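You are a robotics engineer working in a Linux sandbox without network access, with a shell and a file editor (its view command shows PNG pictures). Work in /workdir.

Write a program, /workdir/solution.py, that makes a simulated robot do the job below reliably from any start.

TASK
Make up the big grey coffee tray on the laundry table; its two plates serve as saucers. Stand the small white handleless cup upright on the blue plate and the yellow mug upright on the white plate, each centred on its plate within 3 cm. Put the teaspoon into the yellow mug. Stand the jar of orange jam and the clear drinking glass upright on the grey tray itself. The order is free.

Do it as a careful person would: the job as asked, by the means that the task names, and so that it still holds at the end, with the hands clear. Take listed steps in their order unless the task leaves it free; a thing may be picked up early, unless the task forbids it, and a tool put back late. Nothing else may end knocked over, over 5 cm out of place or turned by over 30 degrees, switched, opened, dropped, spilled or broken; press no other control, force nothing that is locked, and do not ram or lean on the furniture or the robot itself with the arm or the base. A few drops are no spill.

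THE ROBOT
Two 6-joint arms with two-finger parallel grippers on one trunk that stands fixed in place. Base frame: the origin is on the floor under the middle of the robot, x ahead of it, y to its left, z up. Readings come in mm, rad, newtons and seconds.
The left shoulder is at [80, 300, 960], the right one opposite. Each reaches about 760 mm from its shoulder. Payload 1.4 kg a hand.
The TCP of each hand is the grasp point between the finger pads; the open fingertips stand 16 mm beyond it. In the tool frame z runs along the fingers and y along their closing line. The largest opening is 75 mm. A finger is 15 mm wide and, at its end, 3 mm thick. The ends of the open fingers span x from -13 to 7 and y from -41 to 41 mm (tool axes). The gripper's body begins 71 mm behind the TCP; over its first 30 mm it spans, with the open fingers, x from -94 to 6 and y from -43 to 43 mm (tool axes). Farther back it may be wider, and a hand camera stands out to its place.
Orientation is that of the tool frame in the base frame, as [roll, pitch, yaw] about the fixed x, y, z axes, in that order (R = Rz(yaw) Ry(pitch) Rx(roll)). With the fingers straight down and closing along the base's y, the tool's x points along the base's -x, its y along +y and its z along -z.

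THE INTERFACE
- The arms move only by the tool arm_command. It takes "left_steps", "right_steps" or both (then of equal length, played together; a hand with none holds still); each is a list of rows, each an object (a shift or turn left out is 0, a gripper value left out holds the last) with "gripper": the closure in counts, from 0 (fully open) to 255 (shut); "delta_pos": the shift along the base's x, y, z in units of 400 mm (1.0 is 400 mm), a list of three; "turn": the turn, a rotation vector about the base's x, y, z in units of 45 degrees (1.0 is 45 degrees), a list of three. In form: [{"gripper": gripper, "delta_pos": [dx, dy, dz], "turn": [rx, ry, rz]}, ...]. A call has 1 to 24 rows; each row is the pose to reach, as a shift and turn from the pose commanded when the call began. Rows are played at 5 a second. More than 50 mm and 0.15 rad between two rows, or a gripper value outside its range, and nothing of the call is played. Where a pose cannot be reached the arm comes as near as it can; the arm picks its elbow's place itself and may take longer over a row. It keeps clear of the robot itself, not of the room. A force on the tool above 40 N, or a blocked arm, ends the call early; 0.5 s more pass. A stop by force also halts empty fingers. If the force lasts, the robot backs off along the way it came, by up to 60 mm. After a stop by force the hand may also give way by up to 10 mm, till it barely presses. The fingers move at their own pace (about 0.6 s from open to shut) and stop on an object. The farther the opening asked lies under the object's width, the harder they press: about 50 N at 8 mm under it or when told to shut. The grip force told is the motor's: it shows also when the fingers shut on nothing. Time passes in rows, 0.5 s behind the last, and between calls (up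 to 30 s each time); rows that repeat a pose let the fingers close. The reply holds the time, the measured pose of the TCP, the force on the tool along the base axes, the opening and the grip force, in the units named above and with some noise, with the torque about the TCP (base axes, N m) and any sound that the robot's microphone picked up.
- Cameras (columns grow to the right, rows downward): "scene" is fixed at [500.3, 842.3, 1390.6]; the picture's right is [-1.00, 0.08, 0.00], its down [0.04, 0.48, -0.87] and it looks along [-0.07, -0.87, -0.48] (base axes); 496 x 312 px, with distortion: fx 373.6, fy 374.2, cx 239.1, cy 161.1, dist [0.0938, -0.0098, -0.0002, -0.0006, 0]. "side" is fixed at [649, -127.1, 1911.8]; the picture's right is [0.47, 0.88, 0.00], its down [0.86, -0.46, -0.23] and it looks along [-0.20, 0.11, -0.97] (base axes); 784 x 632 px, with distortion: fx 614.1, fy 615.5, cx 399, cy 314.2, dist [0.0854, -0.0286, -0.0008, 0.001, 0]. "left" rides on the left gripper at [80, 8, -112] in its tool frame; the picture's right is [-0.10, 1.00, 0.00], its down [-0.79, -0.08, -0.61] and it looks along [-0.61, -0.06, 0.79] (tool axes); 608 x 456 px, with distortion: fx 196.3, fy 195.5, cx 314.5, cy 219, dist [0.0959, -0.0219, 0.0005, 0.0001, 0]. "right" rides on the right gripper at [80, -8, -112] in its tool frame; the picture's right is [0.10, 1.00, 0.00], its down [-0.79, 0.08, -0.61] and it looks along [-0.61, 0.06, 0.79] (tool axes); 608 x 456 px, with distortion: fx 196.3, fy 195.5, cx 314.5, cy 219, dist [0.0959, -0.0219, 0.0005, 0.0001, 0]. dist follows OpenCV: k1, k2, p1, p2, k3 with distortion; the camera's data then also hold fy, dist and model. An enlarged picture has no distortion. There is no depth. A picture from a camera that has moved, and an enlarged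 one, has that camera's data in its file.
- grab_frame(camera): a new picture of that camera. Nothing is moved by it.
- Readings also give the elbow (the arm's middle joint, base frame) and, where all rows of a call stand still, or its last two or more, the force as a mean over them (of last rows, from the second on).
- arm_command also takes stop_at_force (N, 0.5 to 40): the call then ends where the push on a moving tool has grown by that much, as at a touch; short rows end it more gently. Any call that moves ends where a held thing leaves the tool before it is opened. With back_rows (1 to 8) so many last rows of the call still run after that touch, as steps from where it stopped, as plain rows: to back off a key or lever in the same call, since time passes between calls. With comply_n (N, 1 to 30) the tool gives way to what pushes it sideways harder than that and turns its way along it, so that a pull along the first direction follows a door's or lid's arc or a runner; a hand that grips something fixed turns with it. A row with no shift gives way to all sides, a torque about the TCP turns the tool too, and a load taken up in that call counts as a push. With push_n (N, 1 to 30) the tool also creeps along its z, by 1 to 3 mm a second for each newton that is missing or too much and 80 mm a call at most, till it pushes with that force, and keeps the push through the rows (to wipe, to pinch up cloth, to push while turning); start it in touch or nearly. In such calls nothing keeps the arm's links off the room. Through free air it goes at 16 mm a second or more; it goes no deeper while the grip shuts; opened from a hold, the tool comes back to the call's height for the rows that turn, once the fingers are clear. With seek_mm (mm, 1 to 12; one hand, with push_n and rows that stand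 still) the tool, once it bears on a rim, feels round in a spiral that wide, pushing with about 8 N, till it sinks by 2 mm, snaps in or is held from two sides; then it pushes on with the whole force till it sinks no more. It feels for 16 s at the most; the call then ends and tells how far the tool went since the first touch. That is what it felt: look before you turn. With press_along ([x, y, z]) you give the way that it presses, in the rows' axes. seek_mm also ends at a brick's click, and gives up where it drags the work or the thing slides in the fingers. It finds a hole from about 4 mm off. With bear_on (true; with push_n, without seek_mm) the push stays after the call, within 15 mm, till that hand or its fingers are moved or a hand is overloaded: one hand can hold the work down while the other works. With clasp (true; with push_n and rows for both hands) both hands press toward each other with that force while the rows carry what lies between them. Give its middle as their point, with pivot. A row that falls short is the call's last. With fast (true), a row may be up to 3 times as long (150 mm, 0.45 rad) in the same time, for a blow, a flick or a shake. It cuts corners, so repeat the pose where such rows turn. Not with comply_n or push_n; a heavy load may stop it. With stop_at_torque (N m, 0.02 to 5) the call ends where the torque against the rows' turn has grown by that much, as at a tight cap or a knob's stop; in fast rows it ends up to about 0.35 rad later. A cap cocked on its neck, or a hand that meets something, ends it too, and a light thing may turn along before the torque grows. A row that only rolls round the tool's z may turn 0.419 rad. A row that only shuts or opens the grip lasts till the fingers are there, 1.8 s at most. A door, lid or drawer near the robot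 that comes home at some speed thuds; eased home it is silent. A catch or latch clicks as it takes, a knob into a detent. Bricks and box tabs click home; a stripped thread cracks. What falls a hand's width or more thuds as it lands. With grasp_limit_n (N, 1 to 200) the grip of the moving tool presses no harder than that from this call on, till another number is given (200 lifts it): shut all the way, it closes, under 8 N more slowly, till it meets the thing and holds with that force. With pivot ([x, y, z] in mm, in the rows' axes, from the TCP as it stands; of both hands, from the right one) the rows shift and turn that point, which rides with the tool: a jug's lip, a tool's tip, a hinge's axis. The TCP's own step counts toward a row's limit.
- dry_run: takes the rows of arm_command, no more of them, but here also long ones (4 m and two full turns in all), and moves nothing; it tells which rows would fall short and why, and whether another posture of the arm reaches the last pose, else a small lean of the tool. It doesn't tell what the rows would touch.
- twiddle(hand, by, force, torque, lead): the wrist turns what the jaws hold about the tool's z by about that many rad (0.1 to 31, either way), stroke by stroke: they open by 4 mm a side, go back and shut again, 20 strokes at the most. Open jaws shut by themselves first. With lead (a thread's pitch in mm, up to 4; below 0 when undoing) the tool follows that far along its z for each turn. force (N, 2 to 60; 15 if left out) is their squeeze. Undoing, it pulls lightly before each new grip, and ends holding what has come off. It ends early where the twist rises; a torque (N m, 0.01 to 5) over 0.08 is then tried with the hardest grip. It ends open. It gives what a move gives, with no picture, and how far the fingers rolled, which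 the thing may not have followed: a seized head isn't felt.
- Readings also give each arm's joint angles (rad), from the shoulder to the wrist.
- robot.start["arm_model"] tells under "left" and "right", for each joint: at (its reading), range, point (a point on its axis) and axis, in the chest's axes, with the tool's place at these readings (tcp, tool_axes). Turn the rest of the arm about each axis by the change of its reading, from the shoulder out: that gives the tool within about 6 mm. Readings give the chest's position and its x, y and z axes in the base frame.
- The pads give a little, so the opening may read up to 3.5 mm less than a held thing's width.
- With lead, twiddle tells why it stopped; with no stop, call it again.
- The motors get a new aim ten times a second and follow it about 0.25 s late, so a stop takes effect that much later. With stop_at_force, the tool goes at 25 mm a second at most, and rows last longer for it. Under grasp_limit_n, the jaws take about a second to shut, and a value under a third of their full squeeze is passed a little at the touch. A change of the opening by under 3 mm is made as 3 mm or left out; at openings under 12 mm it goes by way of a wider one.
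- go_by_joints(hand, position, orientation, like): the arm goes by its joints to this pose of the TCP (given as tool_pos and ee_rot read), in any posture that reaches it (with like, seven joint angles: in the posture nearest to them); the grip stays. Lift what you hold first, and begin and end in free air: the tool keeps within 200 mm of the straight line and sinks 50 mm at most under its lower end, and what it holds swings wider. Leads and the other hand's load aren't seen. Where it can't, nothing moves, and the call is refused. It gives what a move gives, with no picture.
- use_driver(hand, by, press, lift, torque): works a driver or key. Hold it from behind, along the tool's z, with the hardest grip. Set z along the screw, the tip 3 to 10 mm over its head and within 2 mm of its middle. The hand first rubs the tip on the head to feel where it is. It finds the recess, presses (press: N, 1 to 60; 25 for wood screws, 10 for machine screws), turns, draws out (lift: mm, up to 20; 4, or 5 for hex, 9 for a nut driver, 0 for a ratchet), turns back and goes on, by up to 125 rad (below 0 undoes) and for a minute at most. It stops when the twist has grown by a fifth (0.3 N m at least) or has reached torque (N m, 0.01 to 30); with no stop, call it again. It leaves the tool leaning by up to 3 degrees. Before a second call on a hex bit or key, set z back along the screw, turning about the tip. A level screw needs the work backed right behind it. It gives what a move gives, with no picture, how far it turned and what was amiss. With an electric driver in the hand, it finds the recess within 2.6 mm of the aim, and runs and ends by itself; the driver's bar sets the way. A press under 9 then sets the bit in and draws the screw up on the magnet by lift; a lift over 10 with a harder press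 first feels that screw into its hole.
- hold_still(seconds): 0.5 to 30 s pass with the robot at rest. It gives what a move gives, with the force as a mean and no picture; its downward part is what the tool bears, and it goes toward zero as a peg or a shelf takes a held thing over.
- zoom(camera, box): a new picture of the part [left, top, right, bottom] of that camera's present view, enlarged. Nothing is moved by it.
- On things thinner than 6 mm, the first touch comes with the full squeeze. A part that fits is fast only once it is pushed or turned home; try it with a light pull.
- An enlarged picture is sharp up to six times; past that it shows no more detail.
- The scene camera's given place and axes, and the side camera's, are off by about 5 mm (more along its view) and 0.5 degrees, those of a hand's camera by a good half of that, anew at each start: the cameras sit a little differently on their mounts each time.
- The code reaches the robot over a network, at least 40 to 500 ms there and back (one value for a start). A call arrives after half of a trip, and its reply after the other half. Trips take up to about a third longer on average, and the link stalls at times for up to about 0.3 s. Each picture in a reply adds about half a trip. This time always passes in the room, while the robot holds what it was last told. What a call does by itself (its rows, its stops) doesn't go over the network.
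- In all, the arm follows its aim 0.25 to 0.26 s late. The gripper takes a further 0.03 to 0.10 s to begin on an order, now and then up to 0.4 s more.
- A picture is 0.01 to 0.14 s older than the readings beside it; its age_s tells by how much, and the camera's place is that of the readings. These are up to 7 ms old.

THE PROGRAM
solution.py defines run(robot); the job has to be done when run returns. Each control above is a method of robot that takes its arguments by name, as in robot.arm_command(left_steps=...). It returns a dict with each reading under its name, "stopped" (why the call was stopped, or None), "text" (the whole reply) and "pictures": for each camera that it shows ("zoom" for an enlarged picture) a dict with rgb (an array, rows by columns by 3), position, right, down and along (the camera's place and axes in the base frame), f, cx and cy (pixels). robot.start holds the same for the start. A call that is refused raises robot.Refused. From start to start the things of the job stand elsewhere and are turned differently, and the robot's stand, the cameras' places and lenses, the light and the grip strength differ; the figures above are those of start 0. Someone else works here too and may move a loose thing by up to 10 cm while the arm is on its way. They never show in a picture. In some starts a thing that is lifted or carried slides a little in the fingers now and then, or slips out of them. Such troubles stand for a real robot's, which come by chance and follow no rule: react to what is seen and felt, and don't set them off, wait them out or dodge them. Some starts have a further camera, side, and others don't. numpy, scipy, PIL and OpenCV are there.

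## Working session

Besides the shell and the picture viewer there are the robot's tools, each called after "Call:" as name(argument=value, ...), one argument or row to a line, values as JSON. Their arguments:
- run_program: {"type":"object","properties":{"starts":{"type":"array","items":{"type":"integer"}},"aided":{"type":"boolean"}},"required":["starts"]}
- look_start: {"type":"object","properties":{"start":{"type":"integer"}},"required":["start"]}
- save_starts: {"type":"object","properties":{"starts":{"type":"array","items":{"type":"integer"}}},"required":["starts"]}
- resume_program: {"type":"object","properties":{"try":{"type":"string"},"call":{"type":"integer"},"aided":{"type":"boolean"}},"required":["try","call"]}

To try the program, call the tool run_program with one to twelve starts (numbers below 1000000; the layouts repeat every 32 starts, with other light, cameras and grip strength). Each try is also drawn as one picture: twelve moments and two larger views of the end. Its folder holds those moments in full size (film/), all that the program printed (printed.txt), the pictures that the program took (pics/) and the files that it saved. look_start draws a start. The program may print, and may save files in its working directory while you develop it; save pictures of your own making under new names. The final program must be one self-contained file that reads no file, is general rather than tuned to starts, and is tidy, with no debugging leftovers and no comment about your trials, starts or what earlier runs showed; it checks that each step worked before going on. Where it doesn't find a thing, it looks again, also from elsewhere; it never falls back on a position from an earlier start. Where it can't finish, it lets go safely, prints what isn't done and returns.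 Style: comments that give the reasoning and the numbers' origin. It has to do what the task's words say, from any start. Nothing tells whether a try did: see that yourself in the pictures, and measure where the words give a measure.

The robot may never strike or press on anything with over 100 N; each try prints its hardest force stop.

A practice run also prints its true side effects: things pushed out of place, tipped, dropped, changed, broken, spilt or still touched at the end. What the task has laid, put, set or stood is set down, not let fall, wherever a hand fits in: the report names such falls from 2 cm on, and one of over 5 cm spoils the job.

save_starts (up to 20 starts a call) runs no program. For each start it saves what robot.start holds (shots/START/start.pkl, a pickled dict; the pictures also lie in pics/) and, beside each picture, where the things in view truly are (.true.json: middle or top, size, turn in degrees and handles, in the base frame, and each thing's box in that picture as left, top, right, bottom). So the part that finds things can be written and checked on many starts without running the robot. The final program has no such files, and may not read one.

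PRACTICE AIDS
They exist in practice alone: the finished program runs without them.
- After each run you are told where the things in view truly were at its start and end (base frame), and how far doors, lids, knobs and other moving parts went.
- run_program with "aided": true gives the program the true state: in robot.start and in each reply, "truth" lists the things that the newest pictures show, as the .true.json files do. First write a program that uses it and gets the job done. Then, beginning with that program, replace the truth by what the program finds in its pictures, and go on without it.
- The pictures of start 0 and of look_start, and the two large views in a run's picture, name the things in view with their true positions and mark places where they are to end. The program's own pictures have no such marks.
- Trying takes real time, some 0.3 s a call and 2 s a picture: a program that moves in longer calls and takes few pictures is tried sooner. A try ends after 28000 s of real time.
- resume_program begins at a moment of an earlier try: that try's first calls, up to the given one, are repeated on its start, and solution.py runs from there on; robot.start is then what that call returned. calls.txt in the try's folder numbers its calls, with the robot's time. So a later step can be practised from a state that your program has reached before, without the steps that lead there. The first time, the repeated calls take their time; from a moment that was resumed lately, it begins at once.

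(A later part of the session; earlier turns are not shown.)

View /workdir/v/m0.png

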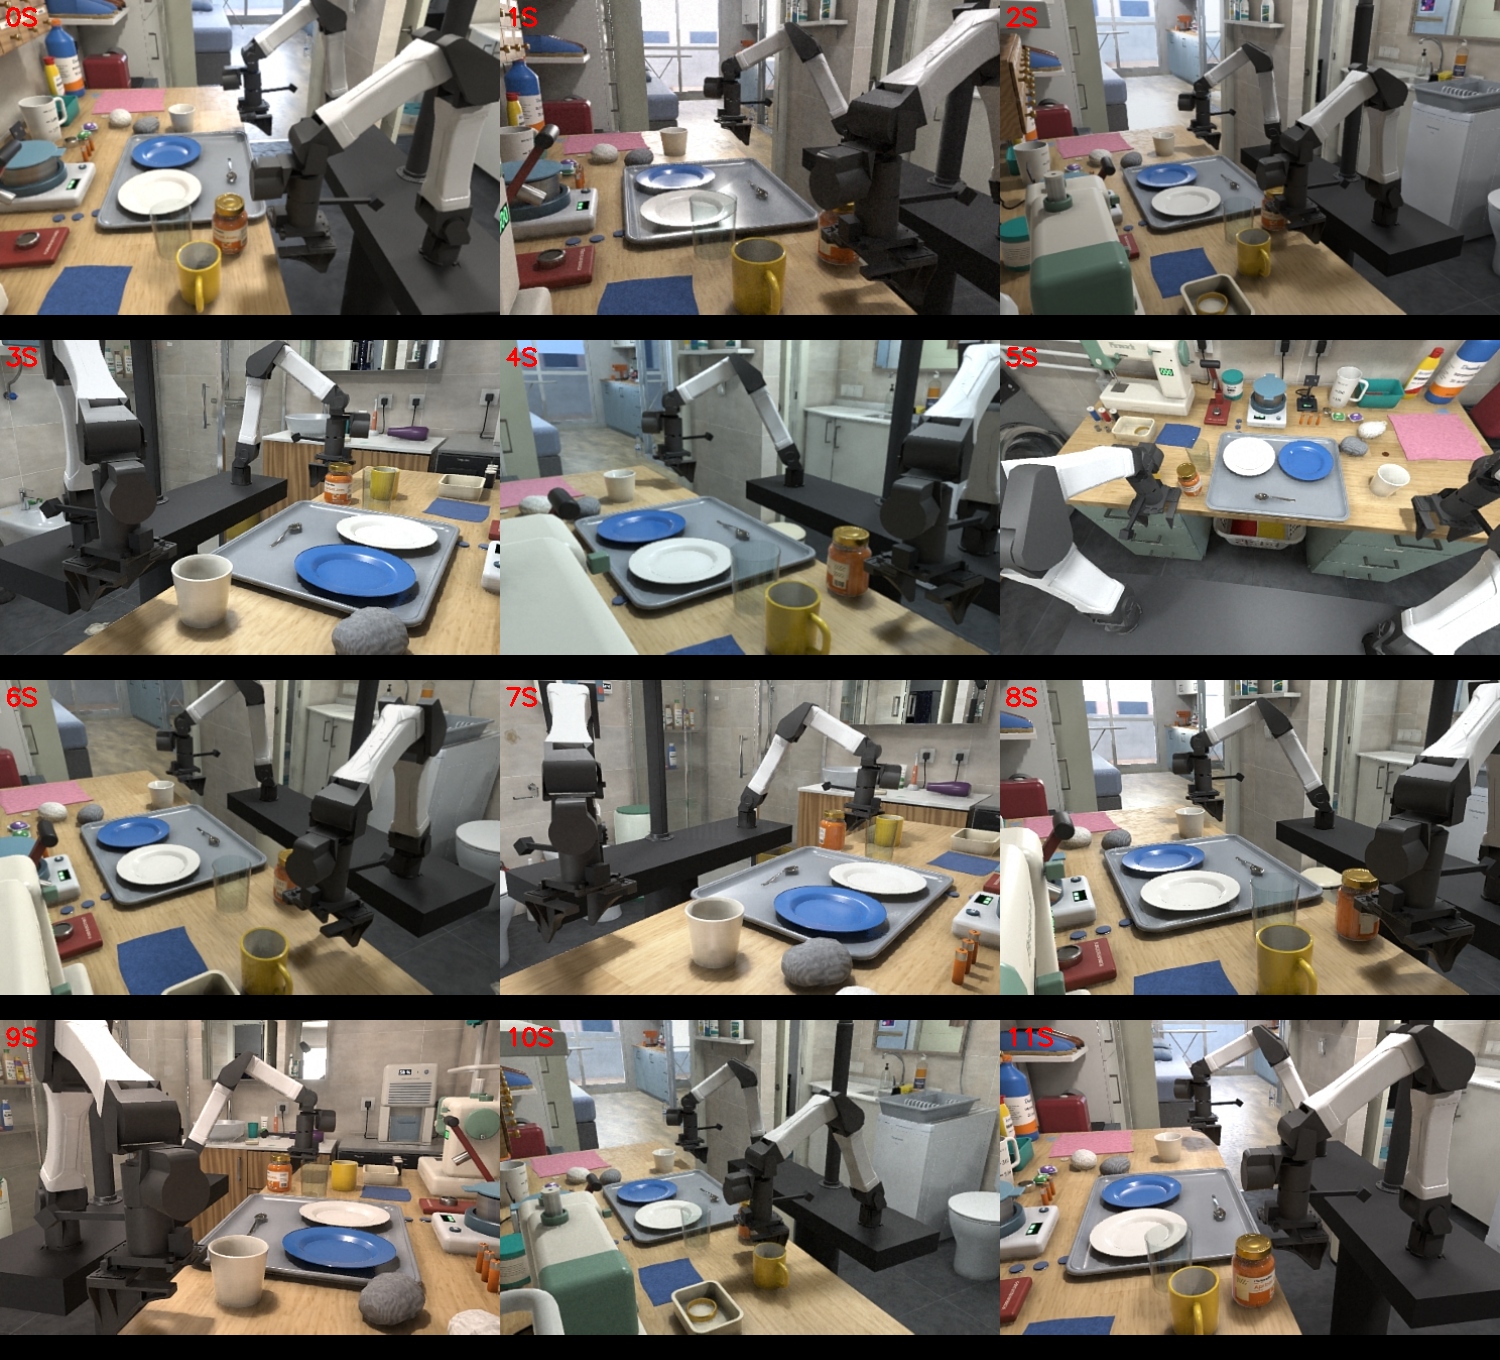

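View /workdir/v/m1.png

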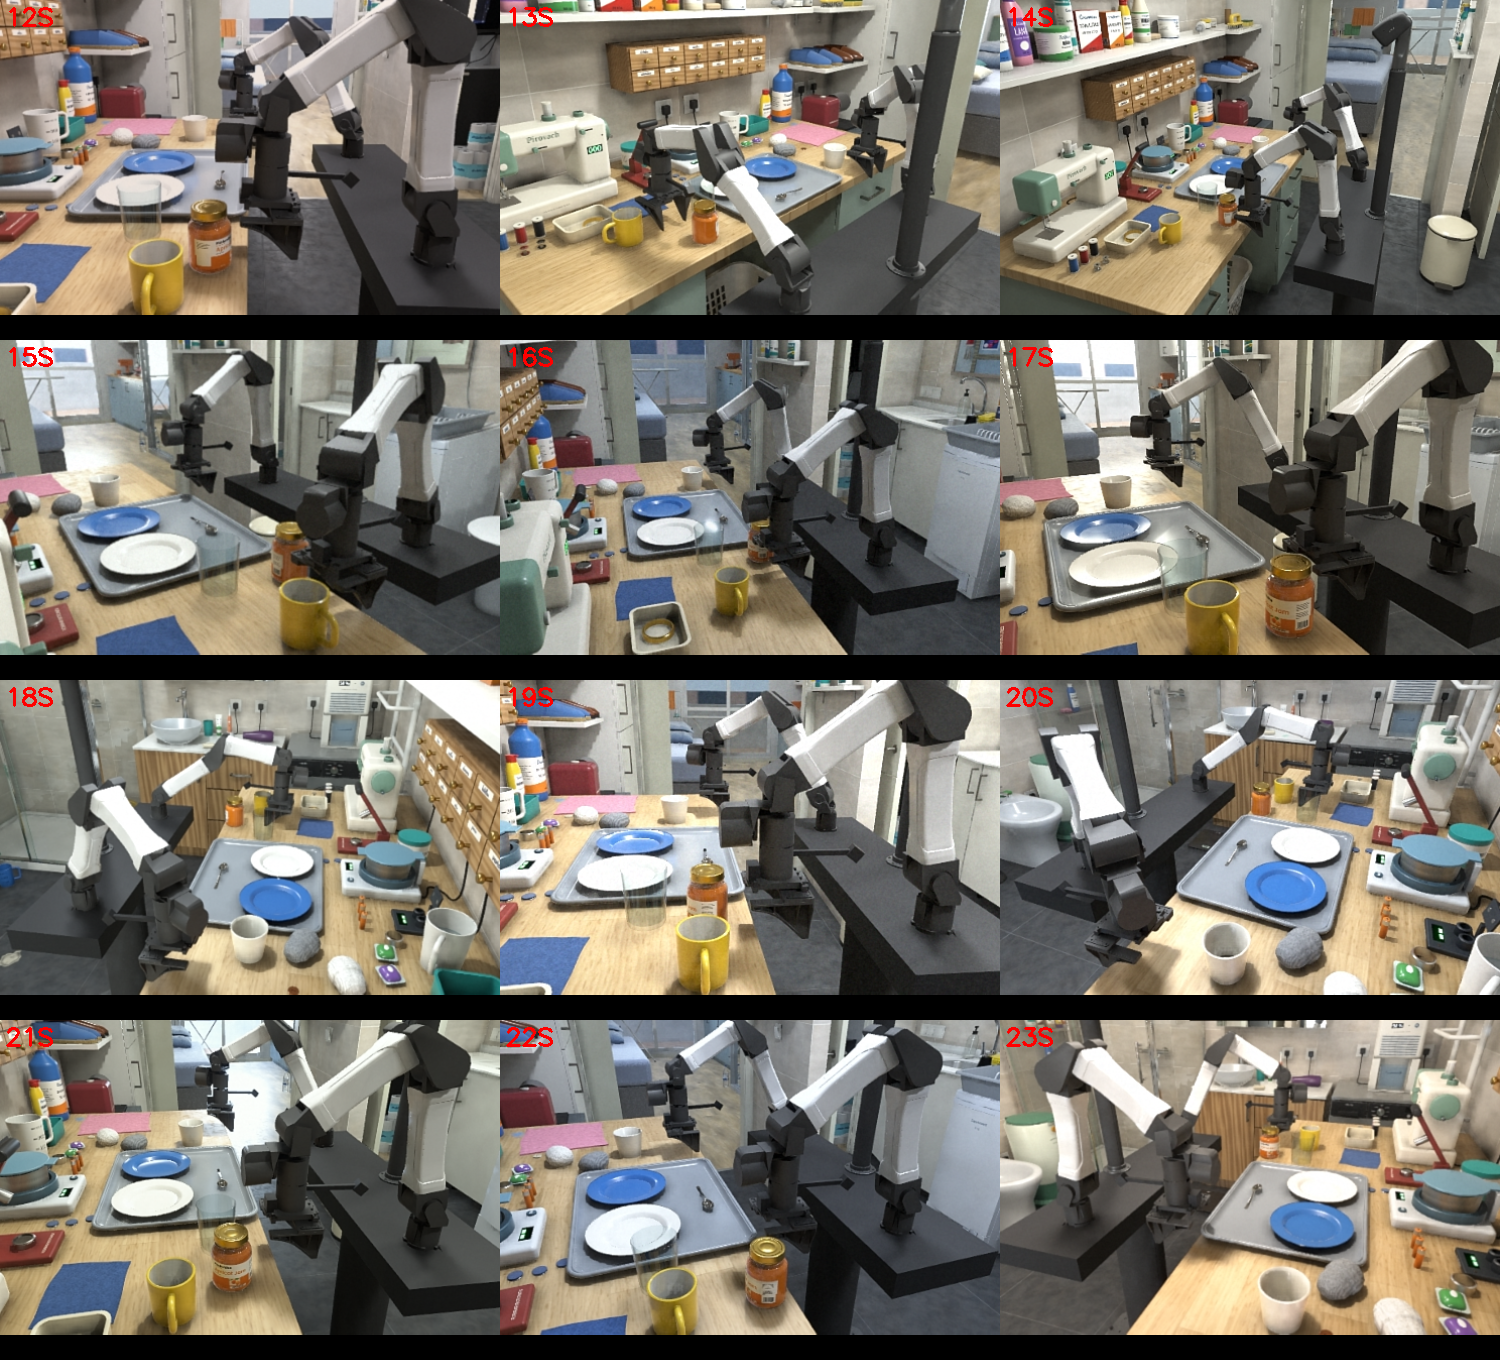

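```bash
cd /workdir; python3 -c "
import pickle,cv2,numpy as np
ims=[]
for i in range(24):
    s=pickle.load(open(f'shots/{i}/start.pkl','rb'))
    im=s['pictures']['side']['rgb'][...,::-1].copy()
    h,w=im.shape[:2]
    c=np.zeros((403,500,3),np.uint8); k=min(500/w,403/h); im=cv2.resize(im,None,fx=k,fy=k,interpolation=cv2.INTER_AREA); c[:im.shape[0],:im.shape[1]]=im[:403,:500]
    cv2.putText(c,str(i)+('S' if 'side' in s['pictures'] else ''),(5,25),0,0.8,(0,0,255),2); ims.append(c)
for j in range(2):
    cv2.imwrite(f'v/m{j}.png',np.vstack([np.hstack(ims[j*12+r*4:j*12+r*4+4]) for r in range(3)]))
"
cat > tab2.py <<'E'
import json,glob,pickle,sys,numpy as np
for i in (map(int,sys.argv[1:]) if sys.argv[1:] else range(24)):
    s=pickle.load(open(f'shots/{i}/start.pkl','rb'))
    T={}
    for f in glob.glob(f'shots/{i}/pics/*.true.json'):
        for t in json.load(open(f))['things']:
            if t['name']=='drip tray' and 'top' not in t: continue
            T[t['name']]=t
    tr=np.array(T['drip tray']['top'])
    g=lambda n:(np.array(T[n]['centre'])-tr)[:2].astype(int).tolist() if n in T else None
    print(i,'tray',tr.tolist(),T['drip tray']['yaw'],'cup',g('small cup'),'mug',g('mug'),T['mug']['yaw'],'jar',g('apricot jam jar'),'glass',g('drinking glass'),'sp',g('teaspoon'),T['teaspoon']['yaw'],np.round(s['left_tool_pos']).tolist(),np.round(s['right_tool_pos']).tolist(),np.round(s['left_ee_rot'],1).tolist(),np.round(s['right_ee_rot'],1).tolist())
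E
python3 tab2.py
```

```text
0 tray [570.0, -60.0, 864.0] 90.0 cup [21, -296] mug [-38, 430] 90.0 jar [-99, 293] glass [14, 309] sp [-120, 0] 90.0 [306.0, 302.0, 885.0] [309.0, -300.0, 885.0] [-3.1, 0.0, -3.1] [-3.1, 0.0, -3.1]
1 tray [570.0, -60.0, 864.0] 90.0 cup [28, -397] mug [14, 452] 90.0 jar [-160, 340] glass [46, 285] sp [-120, 0] 90.0 [380.0, 409.0, 885.0] [351.0, -509.0, 886.0] [3.1, 0.0, 3.1] [-3.1, 0.0, 3.1]
2 tray [470.0, -110.0, 864.0] 90.0 cup [-1, -373] mug [18, 486] 90.0 jar [-123, 309] glass [1, 348] sp [-120, 0] 90.0 [306.0, 300.0, 885.0] [271.0, -461.0, 884.0] [-3.1, 0.0, -3.1] [3.1, 0.0, 3.1]
3 tray [520.0, -60.0, 864.0] 90.0 cup [-89, -336] mug [-25, 445] 90.0 jar [-119, 317] glass [-12, 305] sp [-120, 0] 90.0 [293.0, 378.0, 884.0] [286.0, -450.0, 886.0] [3.1, 0.0, 3.1] [-3.1, 0.0, 3.1]
4 tray [570.0, -60.0, 864.0] 90.0 cup [19, -385] mug [33, 424] 90.0 jar [-155, 332] glass [24, 302] sp [-120, 0] 90.0 [375.0, 408.0, 888.0] [349.0, -511.0, 886.0] [3.1, -0.0, 3.1] [-3.1, 0.0, 3.1]
5 tray [570.0, -60.0, 864.0] 90.0 cup [-39, -355] mug [-78, 470] 90.0 jar [-106, 292] glass [0, 280] sp [-120, 0] 90.0 [306.0, 298.0, 885.0] [352.0, -507.0, 887.0] [-3.1, 0.0, 3.1] [-3.1, 0.0, 3.1]
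6 tray [520.0, -110.0, 864.0] 90.0 cup [-96, -307] mug [34, 556] 90.0 jar [-148, 363] glass [-20, 332] sp [-120, 0] 90.0 [376.0, 408.0, 890.0] [276.0, -457.0, 887.0] [3.1, -0.0, 3.1] [-3.1, 0.0, 3.1]
7 tray [570.0, -60.0, 864.0] 90.0 cup [-4, -341] mug [-51, 473] 90.0 jar [-157, 313] glass [-11, 293] sp [-120, 0] 90.0 [381.0, 408.0, 886.0] [353.0, -504.0, 886.0] [-3.1, 0.0, 3.1] [-3.1, 0.0, 3.1]
8 tray [570.0, -60.0, 864.0] 90.0 cup [-79, -319] mug [39, 461] 90.0 jar [-157, 354] glass [-13, 321] sp [-120, 0] 90.0 [378.0, 408.0, 886.0] [355.0, -501.0, 887.0] [3.1, -0.0, 3.1] [-3.1, 0.0, 3.1]
9 tray [520.0, -110.0, 864.0] 90.0 cup [-70, -303] mug [44, 446] 90.0 jar [-138, 360] glass [-30, 306] sp [-120, 0] 90.0 [380.0, 407.0, 886.0] [336.0, -527.0, 886.0] [-3.1, 0.0, 3.1] [-3.1, 0.0, 3.1]
10 tray [520.0, -110.0, 864.0] 90.0 cup [-77, -326] mug [-33, 545] 90.0 jar [-111, 303] glass [46, 286] sp [-120, 0] 90.0 [398.0, 303.0, 885.0] [272.0, -461.0, 884.0] [3.1, 0.0, 3.1] [-3.1, 0.0, 3.1]
11 tray [570.0, 40.0, 864.0] 90.0 cup [-19, -382] mug [-32, 403] 90.0 jar [-135, 335] glass [0, 280] sp [-120, 0] 90.0 [305.0, 300.0, 886.0] [381.0, -462.0, 888.0] [3.1, 0.0, 3.1] [-3.1, 0.0, 3.1]
12 tray [570.0, -60.0, 864.0] 90.0 cup [-1, -419] mug [-61, 516] 90.0 jar [-127, 393] glass [11, 296] sp [-120, 0] 90.0 [303.0, 300.0, 889.0] [357.0, -500.0, 886.0] [-3.1, -0.0, -3.1] [-3.1, 0.0, 3.1]
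13 tray [520.0, -110.0, 864.0] 90.0 cup [-72, -332] mug [15, 545] 90.0 jar [-124, 376] glass [0, 280] sp [-120, 0] 90.0 [498.0, 297.0, 888.0] [273.0, -461.0, 886.0] [-3.1, 0.0, 3.1] [-3.1, 0.0, 3.1]
14 tray [570.0, -60.0, 864.0] 90.0 cup [12, -372] mug [24, 532] 90.0 jar [-111, 338] glass [0, 280] sp [-120, 0] 90.0 [306.0, 300.0, 885.0] [356.0, -502.0, 886.0] [-3.1, 0.0, 3.1] [-3.1, 0.0, 3.1]
15 tray [565.0, -45.0, 864.0] 90.0 cup [35, -323] mug [-52, 503] 90.0 jar [-152, 322] glass [-4, 299] sp [-120, 0] 90.0 [378.0, 409.0, 886.0] [305.0, -301.0, 884.0] [3.1, -0.0, 3.1] [-3.1, -0.0, -3.1]
16 tray [520.0, -110.0, 864.0] 90.0 cup [-88, -328] mug [-17, 526] 90.0 jar [-158, 303] glass [-15, 295] sp [-120, 0] 90.0 [308.0, 301.0, 886.0] [273.0, -462.0, 885.0] [-3.1, 0.0, 3.1] [-3.1, 0.0, 3.1]
17 tray [570.0, -60.0, 864.0] 90.0 cup [-6, -334] mug [-3, 412] 90.0 jar [-124, 401] glass [0, 280] sp [-120, 0] 90.0 [306.0, 300.0, 885.0] [352.0, -506.0, 886.0] [-3.1, 0.0, -3.1] [-3.1, 0.0, 3.1]
18 tray [520.0, -110.0, 864.0] 90.0 cup [19, -312] mug [-54, 545] 90.0 jar [-148, 396] glass [-23, 289] sp [-120, 0] 90.0 [498.0, 303.0, 886.0] [346.0, -515.0, 887.0] [3.1, 0.0, 3.1] [-3.1, 0.0, 3.1]
19 tray [570.0, -60.0, 864.0] 90.0 cup [-39, -356] mug [-91, 489] 90.0 jar [-106, 317] glass [3, 297] sp [-120, 0] 90.0 [306.0, 300.0, 885.0] [355.0, -502.0, 886.0] [3.1, 0.0, 3.1] [-3.1, 0.0, 3.1]
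20 tray [520.0, -110.0, 864.0] 90.0 cup [23, -373] mug [-102, 452] 90.0 jar [-147, 298] glass [20, 299] sp [-120, 0] 90.0 [498.0, 302.0, 888.0] [331.0, -532.0, 886.0] [3.1, 0.0, 3.1] [-3.1, 0.0, 3.1]
21 tray [570.0, -60.0, 864.0] 90.0 cup [-52, -315] mug [7, 507] 90.0 jar [-97, 426] glass [-80, 319] sp [-120, 0] 90.0 [306.0, 300.0, 885.0] [362.0, -493.0, 886.0] [3.1, 0.0, 3.1] [-3.1, 0.0, 3.1]
22 tray [570.0, 40.0, 864.0] 90.0 cup [34, -373] mug [19, 401] 90.0 jar [-144, 372] glass [32, 284] sp [-120, 0] 90.0 [306.0, 298.0, 886.0] [398.0, -300.0, 885.0] [-3.1, 0.0, 3.1] [3.1, 0.0, -3.1]
23 tray [570.0, -60.0, 864.0] 90.0 cup [52, -397] mug [-27, 471] 90.0 jar [-154, 331] glass [-31, 298] sp [-120, 0] 90.0 [378.0, 410.0, 886.0] [306.0, -303.0, 884.0] [3.1, 0.0, 3.1] [-3.1, 0.0, -3.1]
```

View /workdir/v/m0.png

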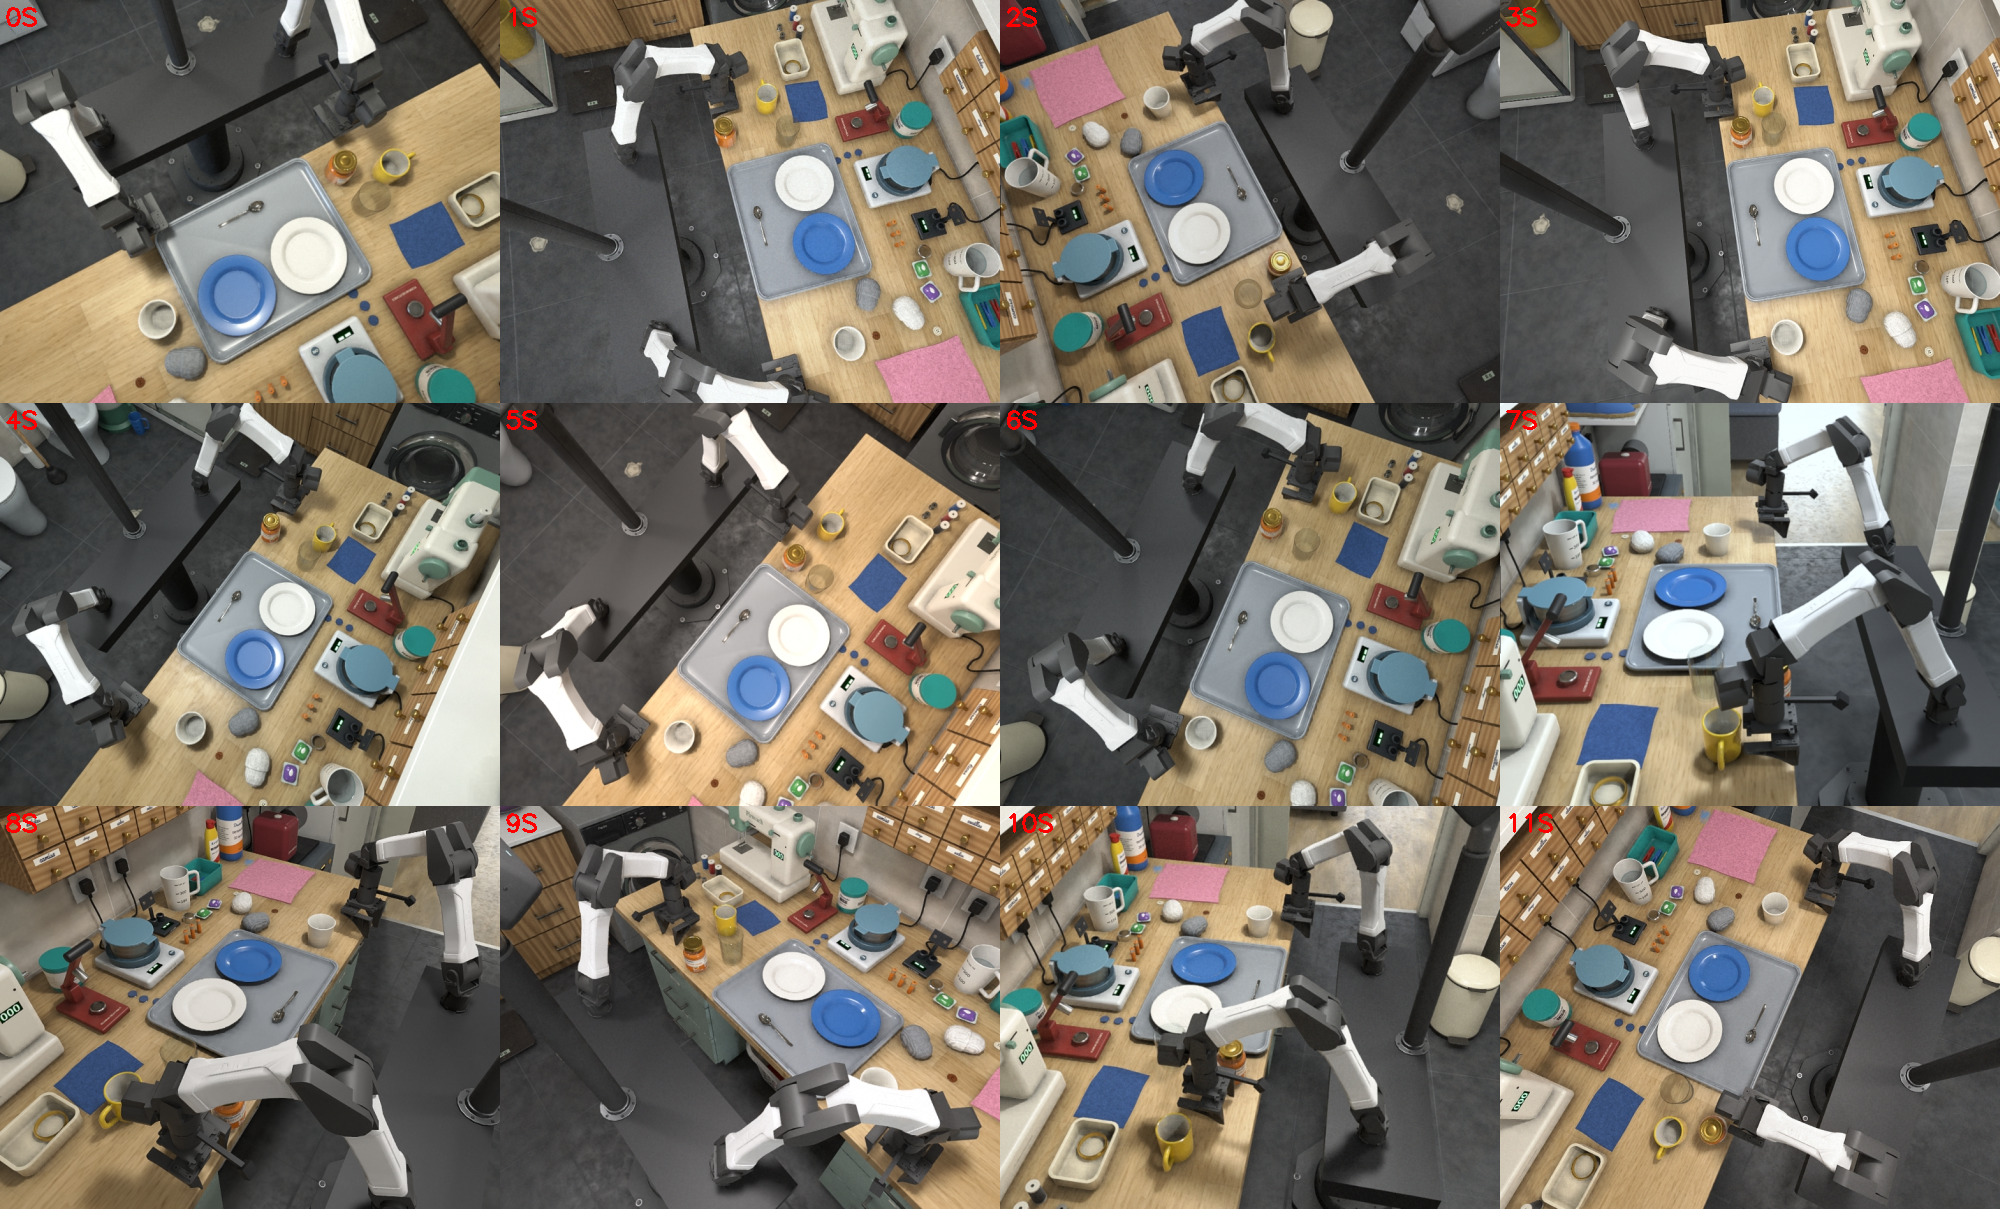

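View /workdir/v/m1.png

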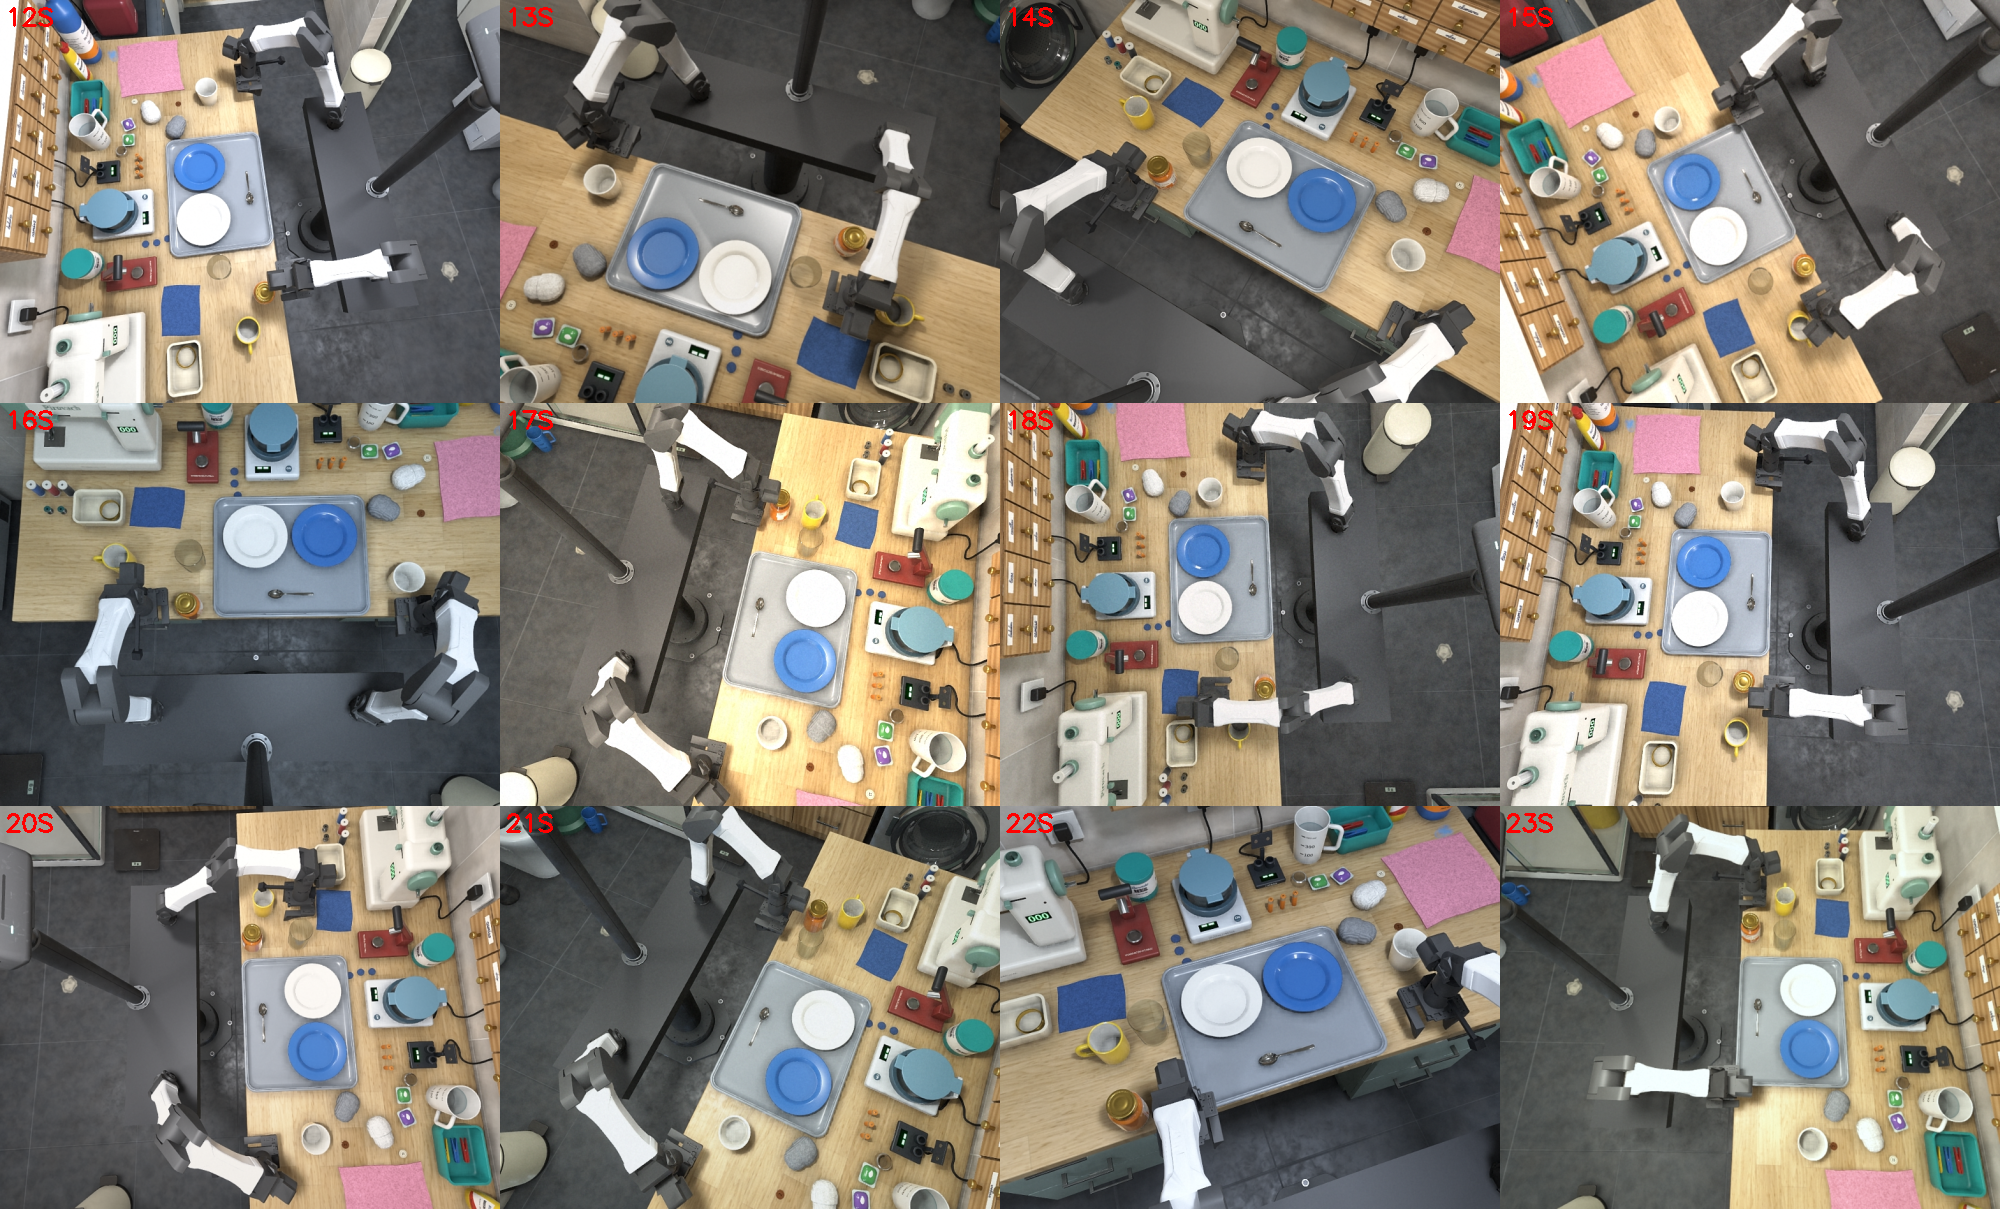

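```bash
cd /workdir; cat > solution.py <<'E'
import numpy as np, pickle
from scipy.spatial.transform import Rotation as Rot
LOG=[]
def pose(r,h): return np.array(r[h+'_tool_pos']), Rot.from_euler('xyz',r[h+'_ee_rot'])
def rows(dp,rv,g=None):
    n=int(max(np.linalg.norm(dp)/40,np.linalg.norm(rv)/0.12,1)+0.999)
    out=[{'delta_pos':list(dp*(i+1)/n/400),'turn':list(rv*(i+1)/n/(np.pi/4))} for i in range(n)]
    if g is not None:
        for o in out:o['gripper']=g
    return out
def run(robot):
    def rec(tag,r):
        LOG.append((tag,r)); print(tag,r['clock'] if 'clock' in r else None,list(r.get('pictures',{})),r.get('stopped')); return r
    r=robot.start
    print([k for k in dir(robot) if not k.startswith('_')])
    up=rows(np.array([0,0,200.]),np.zeros(3))
    r=rec('up',robot.arm_command(left_steps=up,right_steps=up)); print(r['text']); print(list(r))
    r=rec('mv',robot.arm_command(left_steps=rows(np.array([100,100,0.]),np.zeros(3))))
    print(r['text'])
    def zoom_hand(tag,r):
        c=robot.start['pictures']['scene']; p,R=pose(r,'left'); p=p+R.apply([0,0,-60])
        d=p-c['position']; u=c['cx']+c['f']*(d@c['right'])/(d@c['along']); v=c['cy']+c['f']*(d@c['down'])/(d@c['along']); s=c['f']*130/(d@c['along'])
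        z=rec(tag,robot.zoom(camera='scene',box=[int(max(u-s,0)),int(max(v-s,0)),int(min(u+s,495)),int(min(v+s,311))]))
        print(z['text'], {k:(v if k!='rgb' else v.shape) for k,v in z['pictures']['zoom'].items()})
    zoom_hand('z0',r)
    r=rec('turn',robot.arm_command(left_steps=rows(np.zeros(3),np.array([0,0,-np.pi/2]))))
    zoom_hand('z1',r)
    r=rec('shut',robot.arm_command(left_steps=[{'gripper':255}]));print(r['text'])
    zoom_hand('z2',r)
    r=rec('turn',robot.arm_command(left_steps=rows(np.zeros(3),np.array([0,0,np.pi/2]))))
    zoom_hand('z3',r)
    r=rec('g',robot.grab_frame(camera='left'));print(r['text'],list(r))
    r=rec('gz',robot.zoom(camera='left',box=[160,100,460,325]));print({k:(v if k!='rgb' else v.shape) for k,v in r['pictures']['zoom'].items()})
    print(robot.dry_run(left_steps=[{'delta_pos':[0.6,-0.8,-0.3]}]))
    r=rec('hs',robot.hold_still(seconds=0.5));print(r['text'])
    r=rec('gj',robot.go_by_joints(hand='right',position=[400,-250,1150],orientation=[np.pi,0,np.pi]));print(r['text'])
    pickle.dump(LOG,open('log.pkl','wb'))
E
```

```text
(no output)
```

Call:
run_program(
  starts=[0],
  aided=true,
)

```text
start 0: the program crashed; ended at 13 s after 14 calls; force stops 0; side effects: none; picture: runs/003_start0/film.png
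truly, at the start (base frame, mm): small cup middle [591.0, -356.0, 899.0], turned 20.0 degrees; plate middle [630.0, -166.0, 875.0], turned 90.0 degrees; mug middle [532.0, 370.0, 901.0], turned 90.0 degrees; plate middle [630.0, 46.0, 875.0], turned 90.0 degrees; teaspoon middle [450.0, -60.0, 871.0], turned 90.0 degrees; apricot jam jar middle [471.0, 233.0, 911.0], turned 151.0 degrees; drip tray top [570.0, -60.0, 864.0], turned 90.0 degrees; drinking glass middle [584.0, 249.0, 913.0], turned -165.0 degrees; lid middle [471.0, 233.0, 959.0], turned 151.0 degrees; drip tray middle [570.0, -60.0, 869.0], turned 90.0 degrees; rolled sports sock pair middle [712.0, -347.0, 883.0]; coin middle [700.0, -470.0, 861.0], turned 90.0 degrees; denim patch middle [733.0, 352.0, 861.0], its own corners [[673.0, 438.0, 862.0], [662.0, 280.0, 862.0], [789.0, 268.0, 863.0], [800.0, 426.0, 861.0]], 100% lying open
truly, at the end (base frame, mm): small cup middle [591.0, -356.0, 899.0], turned 20.0 degrees; plate middle [630.0, -166.0, 875.0], turned 90.0 degrees; mug middle [532.0, 370.0, 901.0], turned 90.0 degrees; plate middle [630.0, 46.0, 875.0], turned 90.0 degrees; teaspoon middle [450.0, -60.0, 871.0], turned 90.0 degrees; apricot jam jar middle [471.0, 233.0, 911.0], turned 151.0 degrees; drip tray top [570.0, -60.0, 864.0], turned 90.0 degrees; drinking glass middle [584.0, 249.0, 913.0], turned -165.0 degrees; lid middle [471.0, 233.0, 959.0], turned 151.0 degrees; drip tray middle [570.0, -60.0, 869.0], turned 90.0 degrees; rolled sports sock pair middle [712.0, -347.0, 883.0]; denim patch middle [733.0, 352.0, 861.0], its own corners [[673.0, 438.0, 862.0], [662.0, 280.0, 862.0], [789.0, 268.0, 863.0], [800.0, 426.0, 861.0]], 100% lying open
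': 90.0}, {'name': 'drinking glass', 'centre': [584.0, 249.0, 913.0], 'size': [80.0, 78.0, 105.0], 'yaw': -165.0, 'tilt': 0, 'foot_top_z': [860.0, 965.0]}, {'name': 'lid', 'centre': [471.0, 233.0, 959.0], 'size': [61.0, 61.0, 14.0], 'yaw': 151.0, 'tilt': 0, 'foot_top_z': [952.0, 966.0]}, {'name': 'drip tray', 'centre': [570.0, -60.0, 869.0], 'size': [455.0, 365.0, 18.0], 'yaw': 90.0, 'tilt': 0, 'foot_top_z': [860.0, 878.0]}, {'name': 'rolled sports sock pair', 'centre': [712.0, -347.0, 883.0], 'corners': [[672.0, -376.0, 879.0], [703.0, -397.0, 879.0], [753.0, -328.0, 882.0], [709.0, -303.0, 880.0]], 'top_z': 912.0}, {'name': 'denim patch', 'centre': [733.0, 352.0, 861.0], 'corners': [[662.0, 280.0, 862.0], [789.0, 268.0, 863.0], [800.0, 426.0, 861.0], [673.0, 438.0, 862.0]], 'top_z': 863.0, 'own_corners': [[673.0, 438.0, 862.0], [662.0, 280.0, 862.0], [789.0, 268.0, 863.0], [800.0, 426.0, 861.0]], 'lies_open': 1.0}], 'pictures': {}}
hs 12.7 [] None
clock: 12.7
left_tool_pos: [328.7, 325.5, 1031.9]
left_ee_rot: [-3.138, 0.009, 3.14]
left_contact_force: [-3.9, -0.8, -2.9]
left_mean force: [-3.5, -0.75, -2.57]
left_torque: [0.02, -0.01, -0.04]
left_grip_width: 0.0
left_grasp_force: 38.2
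left_joint angles: [-0.082, 0.171, 0.0, 1.431, 1.532, 1.567, -0.086]
left_elbow: [124.9, 304.9, 1220.0]
right_tool_pos: [315.1, -300.4, 1034.9]
right_ee_rot: [-3.136, 0.038, -3.133]
right_contact_force: [-3.2, -0.1, -2.2]
right_mean force: [-2.56, 0.31, -2.66]
right_torque: [-0.04, -0.19, -0.03]
right_grip_width: 75.0
right_grasp_force: 0.1
right_joint angles: [0.003, 0.087, 0.0, 1.508, 1.506, 1.576, -0.005]
right_elbow: [103.0, -300.1, 1223.0]
chest position: [0.0, 0.1, 960.1]
chest axes: [[1.0, 0.0, 0.0], [0.0, 1.0, 0.0], [0.0, 0.0, 1.0]]
Traceback (most recent call last):
  File "solution.py", line 36, in run
    r=rec('gj',robot.go_by_joints(hand='right',position=[400,-250,1150],orientation=[np.pi,0,np.pi]));print(r['text'])
               ~~~~~~~~~~~~~~~~~~^^^^^^^^^^^^^^^^^^^^^^^^^^^^^^^^^^^^^^^^^^^^^^^^^^^^^^^^^^^^^^^^^^^
Refused: it found no way there; nothing moved
```

```bash
cd /workdir; ls -R runs/003_start0 | head -60; cut -c1-700 runs/003_start0/printed.txt | grep -v -e '^right_' -e '^chest' | head -90; cat runs/003_start0/calls.txt | cut -c1-200
```

```text
runs/003_start0:
calls.txt
film
film.png
pics
printed.txt
solution.py

runs/003_start0/film:
00_0s.png
01_0s.png
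02_6s.png
03_6s.png
04_6s.png
05_6s.png
06_11s.png
07_11s.png
08_11s.png
09_11s.png
10_13s.png
11_13s.png

runs/003_start0/pics:
000_left.json
000_left.png
000_right.json
000_right.png
000_scene.json
000_scene.png
000_side.json
000_side.png
003_zoom.json
003_zoom.png
006_zoom.json
006_zoom.png
008_zoom.json
008_zoom.png
010_zoom.json
010_zoom.png
012_left.json
012_left.png
013_zoom.json
013_zoom.png
['Refused', 'start']
up 1.4 [] None
clock: 1.4
left_tool_pos: [303.5, 301.6, 1032.6]
left_ee_rot: [-3.14, 0.0, -3.14]
left_contact_force: [-3.2, 1.2, -3.4]
left_torque: [-0.01, -0.04, -0.04]
left_grip_width: 75.0
left_grasp_force: 0.1
left_joint angles: [-0.007, 0.077, 0.0, 1.536, 1.529, 1.569, -0.005]
left_elbow: [100.0, 299.9, 1222.9]
left hand out of reach, approached as far as the arm can: row 4 (row 4: joint 4 at its end (1 is at the shoulder); short by 11.0 mm and 0.0 rad)
right hand out of reach, approached as far as the arm can: row 4 (row 4: joint 4 at its end (1 is at the shoulder); short by 11.0 mm and 0.0 rad)
left joints allow a turn about the tool's z of: [2.094, -2.094]
right joints allow a turn about the tool's z of: [2.094, -2.094]
['stopped', 'text', 'clock', 'left_tool_pos', 'left_ee_rot', 'left_contact_force', 'left_torque', 'left_grip_width', 'left_grasp_force', 'left_joint angles', 'left_elbow', 'left hand out of reach, approached as far as the arm can', 'right_tool_pos', 'right_ee_rot', 'right_contact_force', 'right_torque', 'right_grip_width', 'right_grasp_force', 'right_joint angles', 'right_elbow', 'right hand out of reach, approached as far as the arm can', "left joints allow a turn about the tool's z of", "right joints allow a turn about the tool's z of", 'chest position', 'chest axes', 'truth', 'pictures']
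mv 2.4 [] None
clock: 2.4
left_tool_pos: [326.8, 325.5, 1032.1]
left_ee_rot: [3.141, 0.011, -3.138]
left_contact_force: [-0.4, -1.0, -0.4]
left_torque: [-0.03, 0.03, 0.05]
left_grip_width: 75.0
left_grasp_force: 0.0
left_joint angles: [-0.082, 0.162, 0.0, 1.44, 1.529, 1.571, -0.08]
left_elbow: [121.9, 304.9, 1220.9]
left hand out of reach, approached as far as the arm can: row 2 (row 2: joint 4 at its end (1 is at the shoulder); short by 36.0 mm and 0.0 rad)
left joints allow a turn about the tool's z of: [2.094, -2.269]
z0 None ['zoom'] None
1.97 times; it has an f, cx and cy of its own {'position': array([ 500.3,  842.3, 1390.6]), 'right': array([-0.9967,  0.0813,  0.    ]), 'down': array([ 0.0394,  0.483 , -0.8748]), 'along': array([-0.0712, -0.8719, -0.4846]), 'f': 736.3, 'cx': 91.9, 'cy': 151.0, 'age_s': 0.046, 'rgb': (312, 496, 3)}
turn 6.1 [] None
z1 None ['zoom'] None
1.96 times; it has an f, cx and cy of its own {'position': array([ 500.3,  842.3, 1390.6]), 'right': array([-0.9967,  0.0813,  0.    ]), 'down': array([ 0.0394,  0.483 , -0.8748]), 'along': array([-0.0712, -0.8719, -0.4846]), 'f': 731.8, 'cx': 99.5, 'cy': 148.1, 'age_s': 0.028, 'rgb': (312, 496, 3)}
shut 7.5 [] None
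clock: 7.5
left_tool_pos: [330.9, 327.0, 1031.0]
left_ee_rot: [-3.136, 0.005, 1.581]
left_contact_force: [1.5, -0.1, 0.1]
left_mean force: [1.47, 0.08, 0.48]
left_torque: [0.02, 0.05, 0.03]
left_grip_width: 0.0
left_grasp_force: 38.4
left_joint angles: [0.059, 0.021, 0.0, 1.6, 1.525, 1.566, -1.501]
left_elbow: [85.0, 298.2, 1224.1]
left joints allow a turn about the tool's z of: [0.524, -1.222]
z2 None ['zoom'] None
1.96 times; it has an f, cx and cy of its own {'position': array([ 500.3,  842.3, 1390.6]), 'right': array([-0.9967,  0.0813,  0.    ]), 'down': array([ 0.0394,  0.483 , -0.8748]), 'along': array([-0.0712, -0.8719, -0.4846]), 'f': 731.8, 'cx': 97.7, 'cy': 148.1, 'age_s': 0.036, 'rgb': (312, 496, 3)}
turn 11.0 [] None
z3 None ['zoom'] None
1.96 times; it has an f, cx and cy of its own {'position': array([ 500.3,  842.3, 1390.6]), 'right': array([-0.9967,  0.0813,  0.    ]), 'down': array([ 0.0394,  0.483 , -0.8748]), 'along': array([-0.0712, -0.8719, -0.4846]), 'f': 731.8, 'cx': 95.8, 'cy': 150.0, 'age_s': 0.041, 'rgb': (312, 496, 3)}
g None ['left'] None
taken ['stopped', 'text', 'taken', 'truth', 'pictures']
gz None ['zoom'] None
{'position': array([ 247.9,  333.8, 1142.1]), 'right': array([ 0.1015,  0.9948, -0.002 ]), 'down': array([ 0.7827, -0.0786,  0.6175]), 'along': array([ 0.6142, -0.0643, -0.7866]), 'f': 405.9, 'cx': 312.3, 'cy': 239.8, 'age_s': 0.02, 'rgb': (454, 608, 3)}
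{'stopped': None, 'text': 'left hand would fall short: row 1 (row 1: joint 4 at its end (1 is at the shoulder); short by 234.0 mm and 0.0 rad; no clear posture reaches the last pose from here)', 'left hand would fall short': 'row 1 (row 1: joint 4 at its end (1 is at the shoulder); short by 234.0 mm and 0.0 rad; no clear posture reaches the last pose from here)', 'truth': [{'name': 'small cup', 'centre': [591.0, -356.0, 899.0], 'size': [88.0, 86.0, 79.0], 'yaw': 20.0, 'tilt': 0, 'foot_top_z': [860.0, 939.0]}, {'name': 'plate', 'centre': [630.0, -166.0, 875.0], 'size': [200.0, 200.0, 22.0], 'yaw': 90.0, 'tilt': 0, 'foot_top_z': [864.0, 886.0]}, {'name': 'mug', 'centre': [532.0, 370.0, 901.0],
hs 12.7 [] None
clock: 12.7
left_tool_pos: [328.7, 325.5, 1031.9]
left_ee_rot: [-3.138, 0.009, 3.14]
left_contact_force: [-3.9, -0.8, -2.9]
left_mean force: [-3.5, -0.75, -2.57]
left_torque: [0.02, -0.01, -0.04]
left_grip_width: 0.0
left_grasp_force: 38.2
left_joint angles: [-0.082, 0.171, 0.0, 1.431, 1.532, 1.567, -0.086]
left_elbow: [124.9, 304.9, 1220.0]
Traceback (most recent call last):
  File "solution.py", line 36, in run
    r=rec('gj',robot.go_by_joints(hand='right',position=[400,-250,1150],orientation=[np.pi,0,np.pi]));print(r['text'])
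               ~~~~~~~~~~~~~~~~~~^^^^^^^^^^^^^^^^^^^^^^^^^^^^^^^^^^^^^^^^^^^^^^^^^^^^^^^^^^^^^^^^^^^
Refused: it found no way there; nothing moved
1 1.4 s arm_command
2 2.4 s arm_command
3 2.5 s zoom
4 6.1 s arm_command
5 6.2 s zoom
6 7.5 s arm_command
7 7.6 s zoom
8 11.0 s arm_command
9 11.1 s zoom
10 11.3 s grab_frame
11 11.4 s zoom
12 11.6 s dry_run
13 12.7 s hold_still
```

```bash
cd /workdir; python3 -c "
import cv2,numpy as np
g=lambda n:(255*(cv2.imread(f'runs/003_start0/pics/{n}.png')/255.)**0.55).astype(np.uint8)
a=[g(n) for n in['003_zoom','006_zoom','008_zoom','010_zoom']]
m=np.vstack([np.hstack(a[:2]),np.hstack(a[2:])]); cv2.imwrite('v/a.png',cv2.resize(m,None,fx=1.6,fy=1.6,interpolation=cv2.INTER_CUBIC))
b=[cv2.imread(f'runs/003_start0/pics/{n}.png')[:454] for n in ['012_left','013_zoom']]
cv2.imwrite('v/b.png',np.hstack(b))
"
```

```text
(no output)
```

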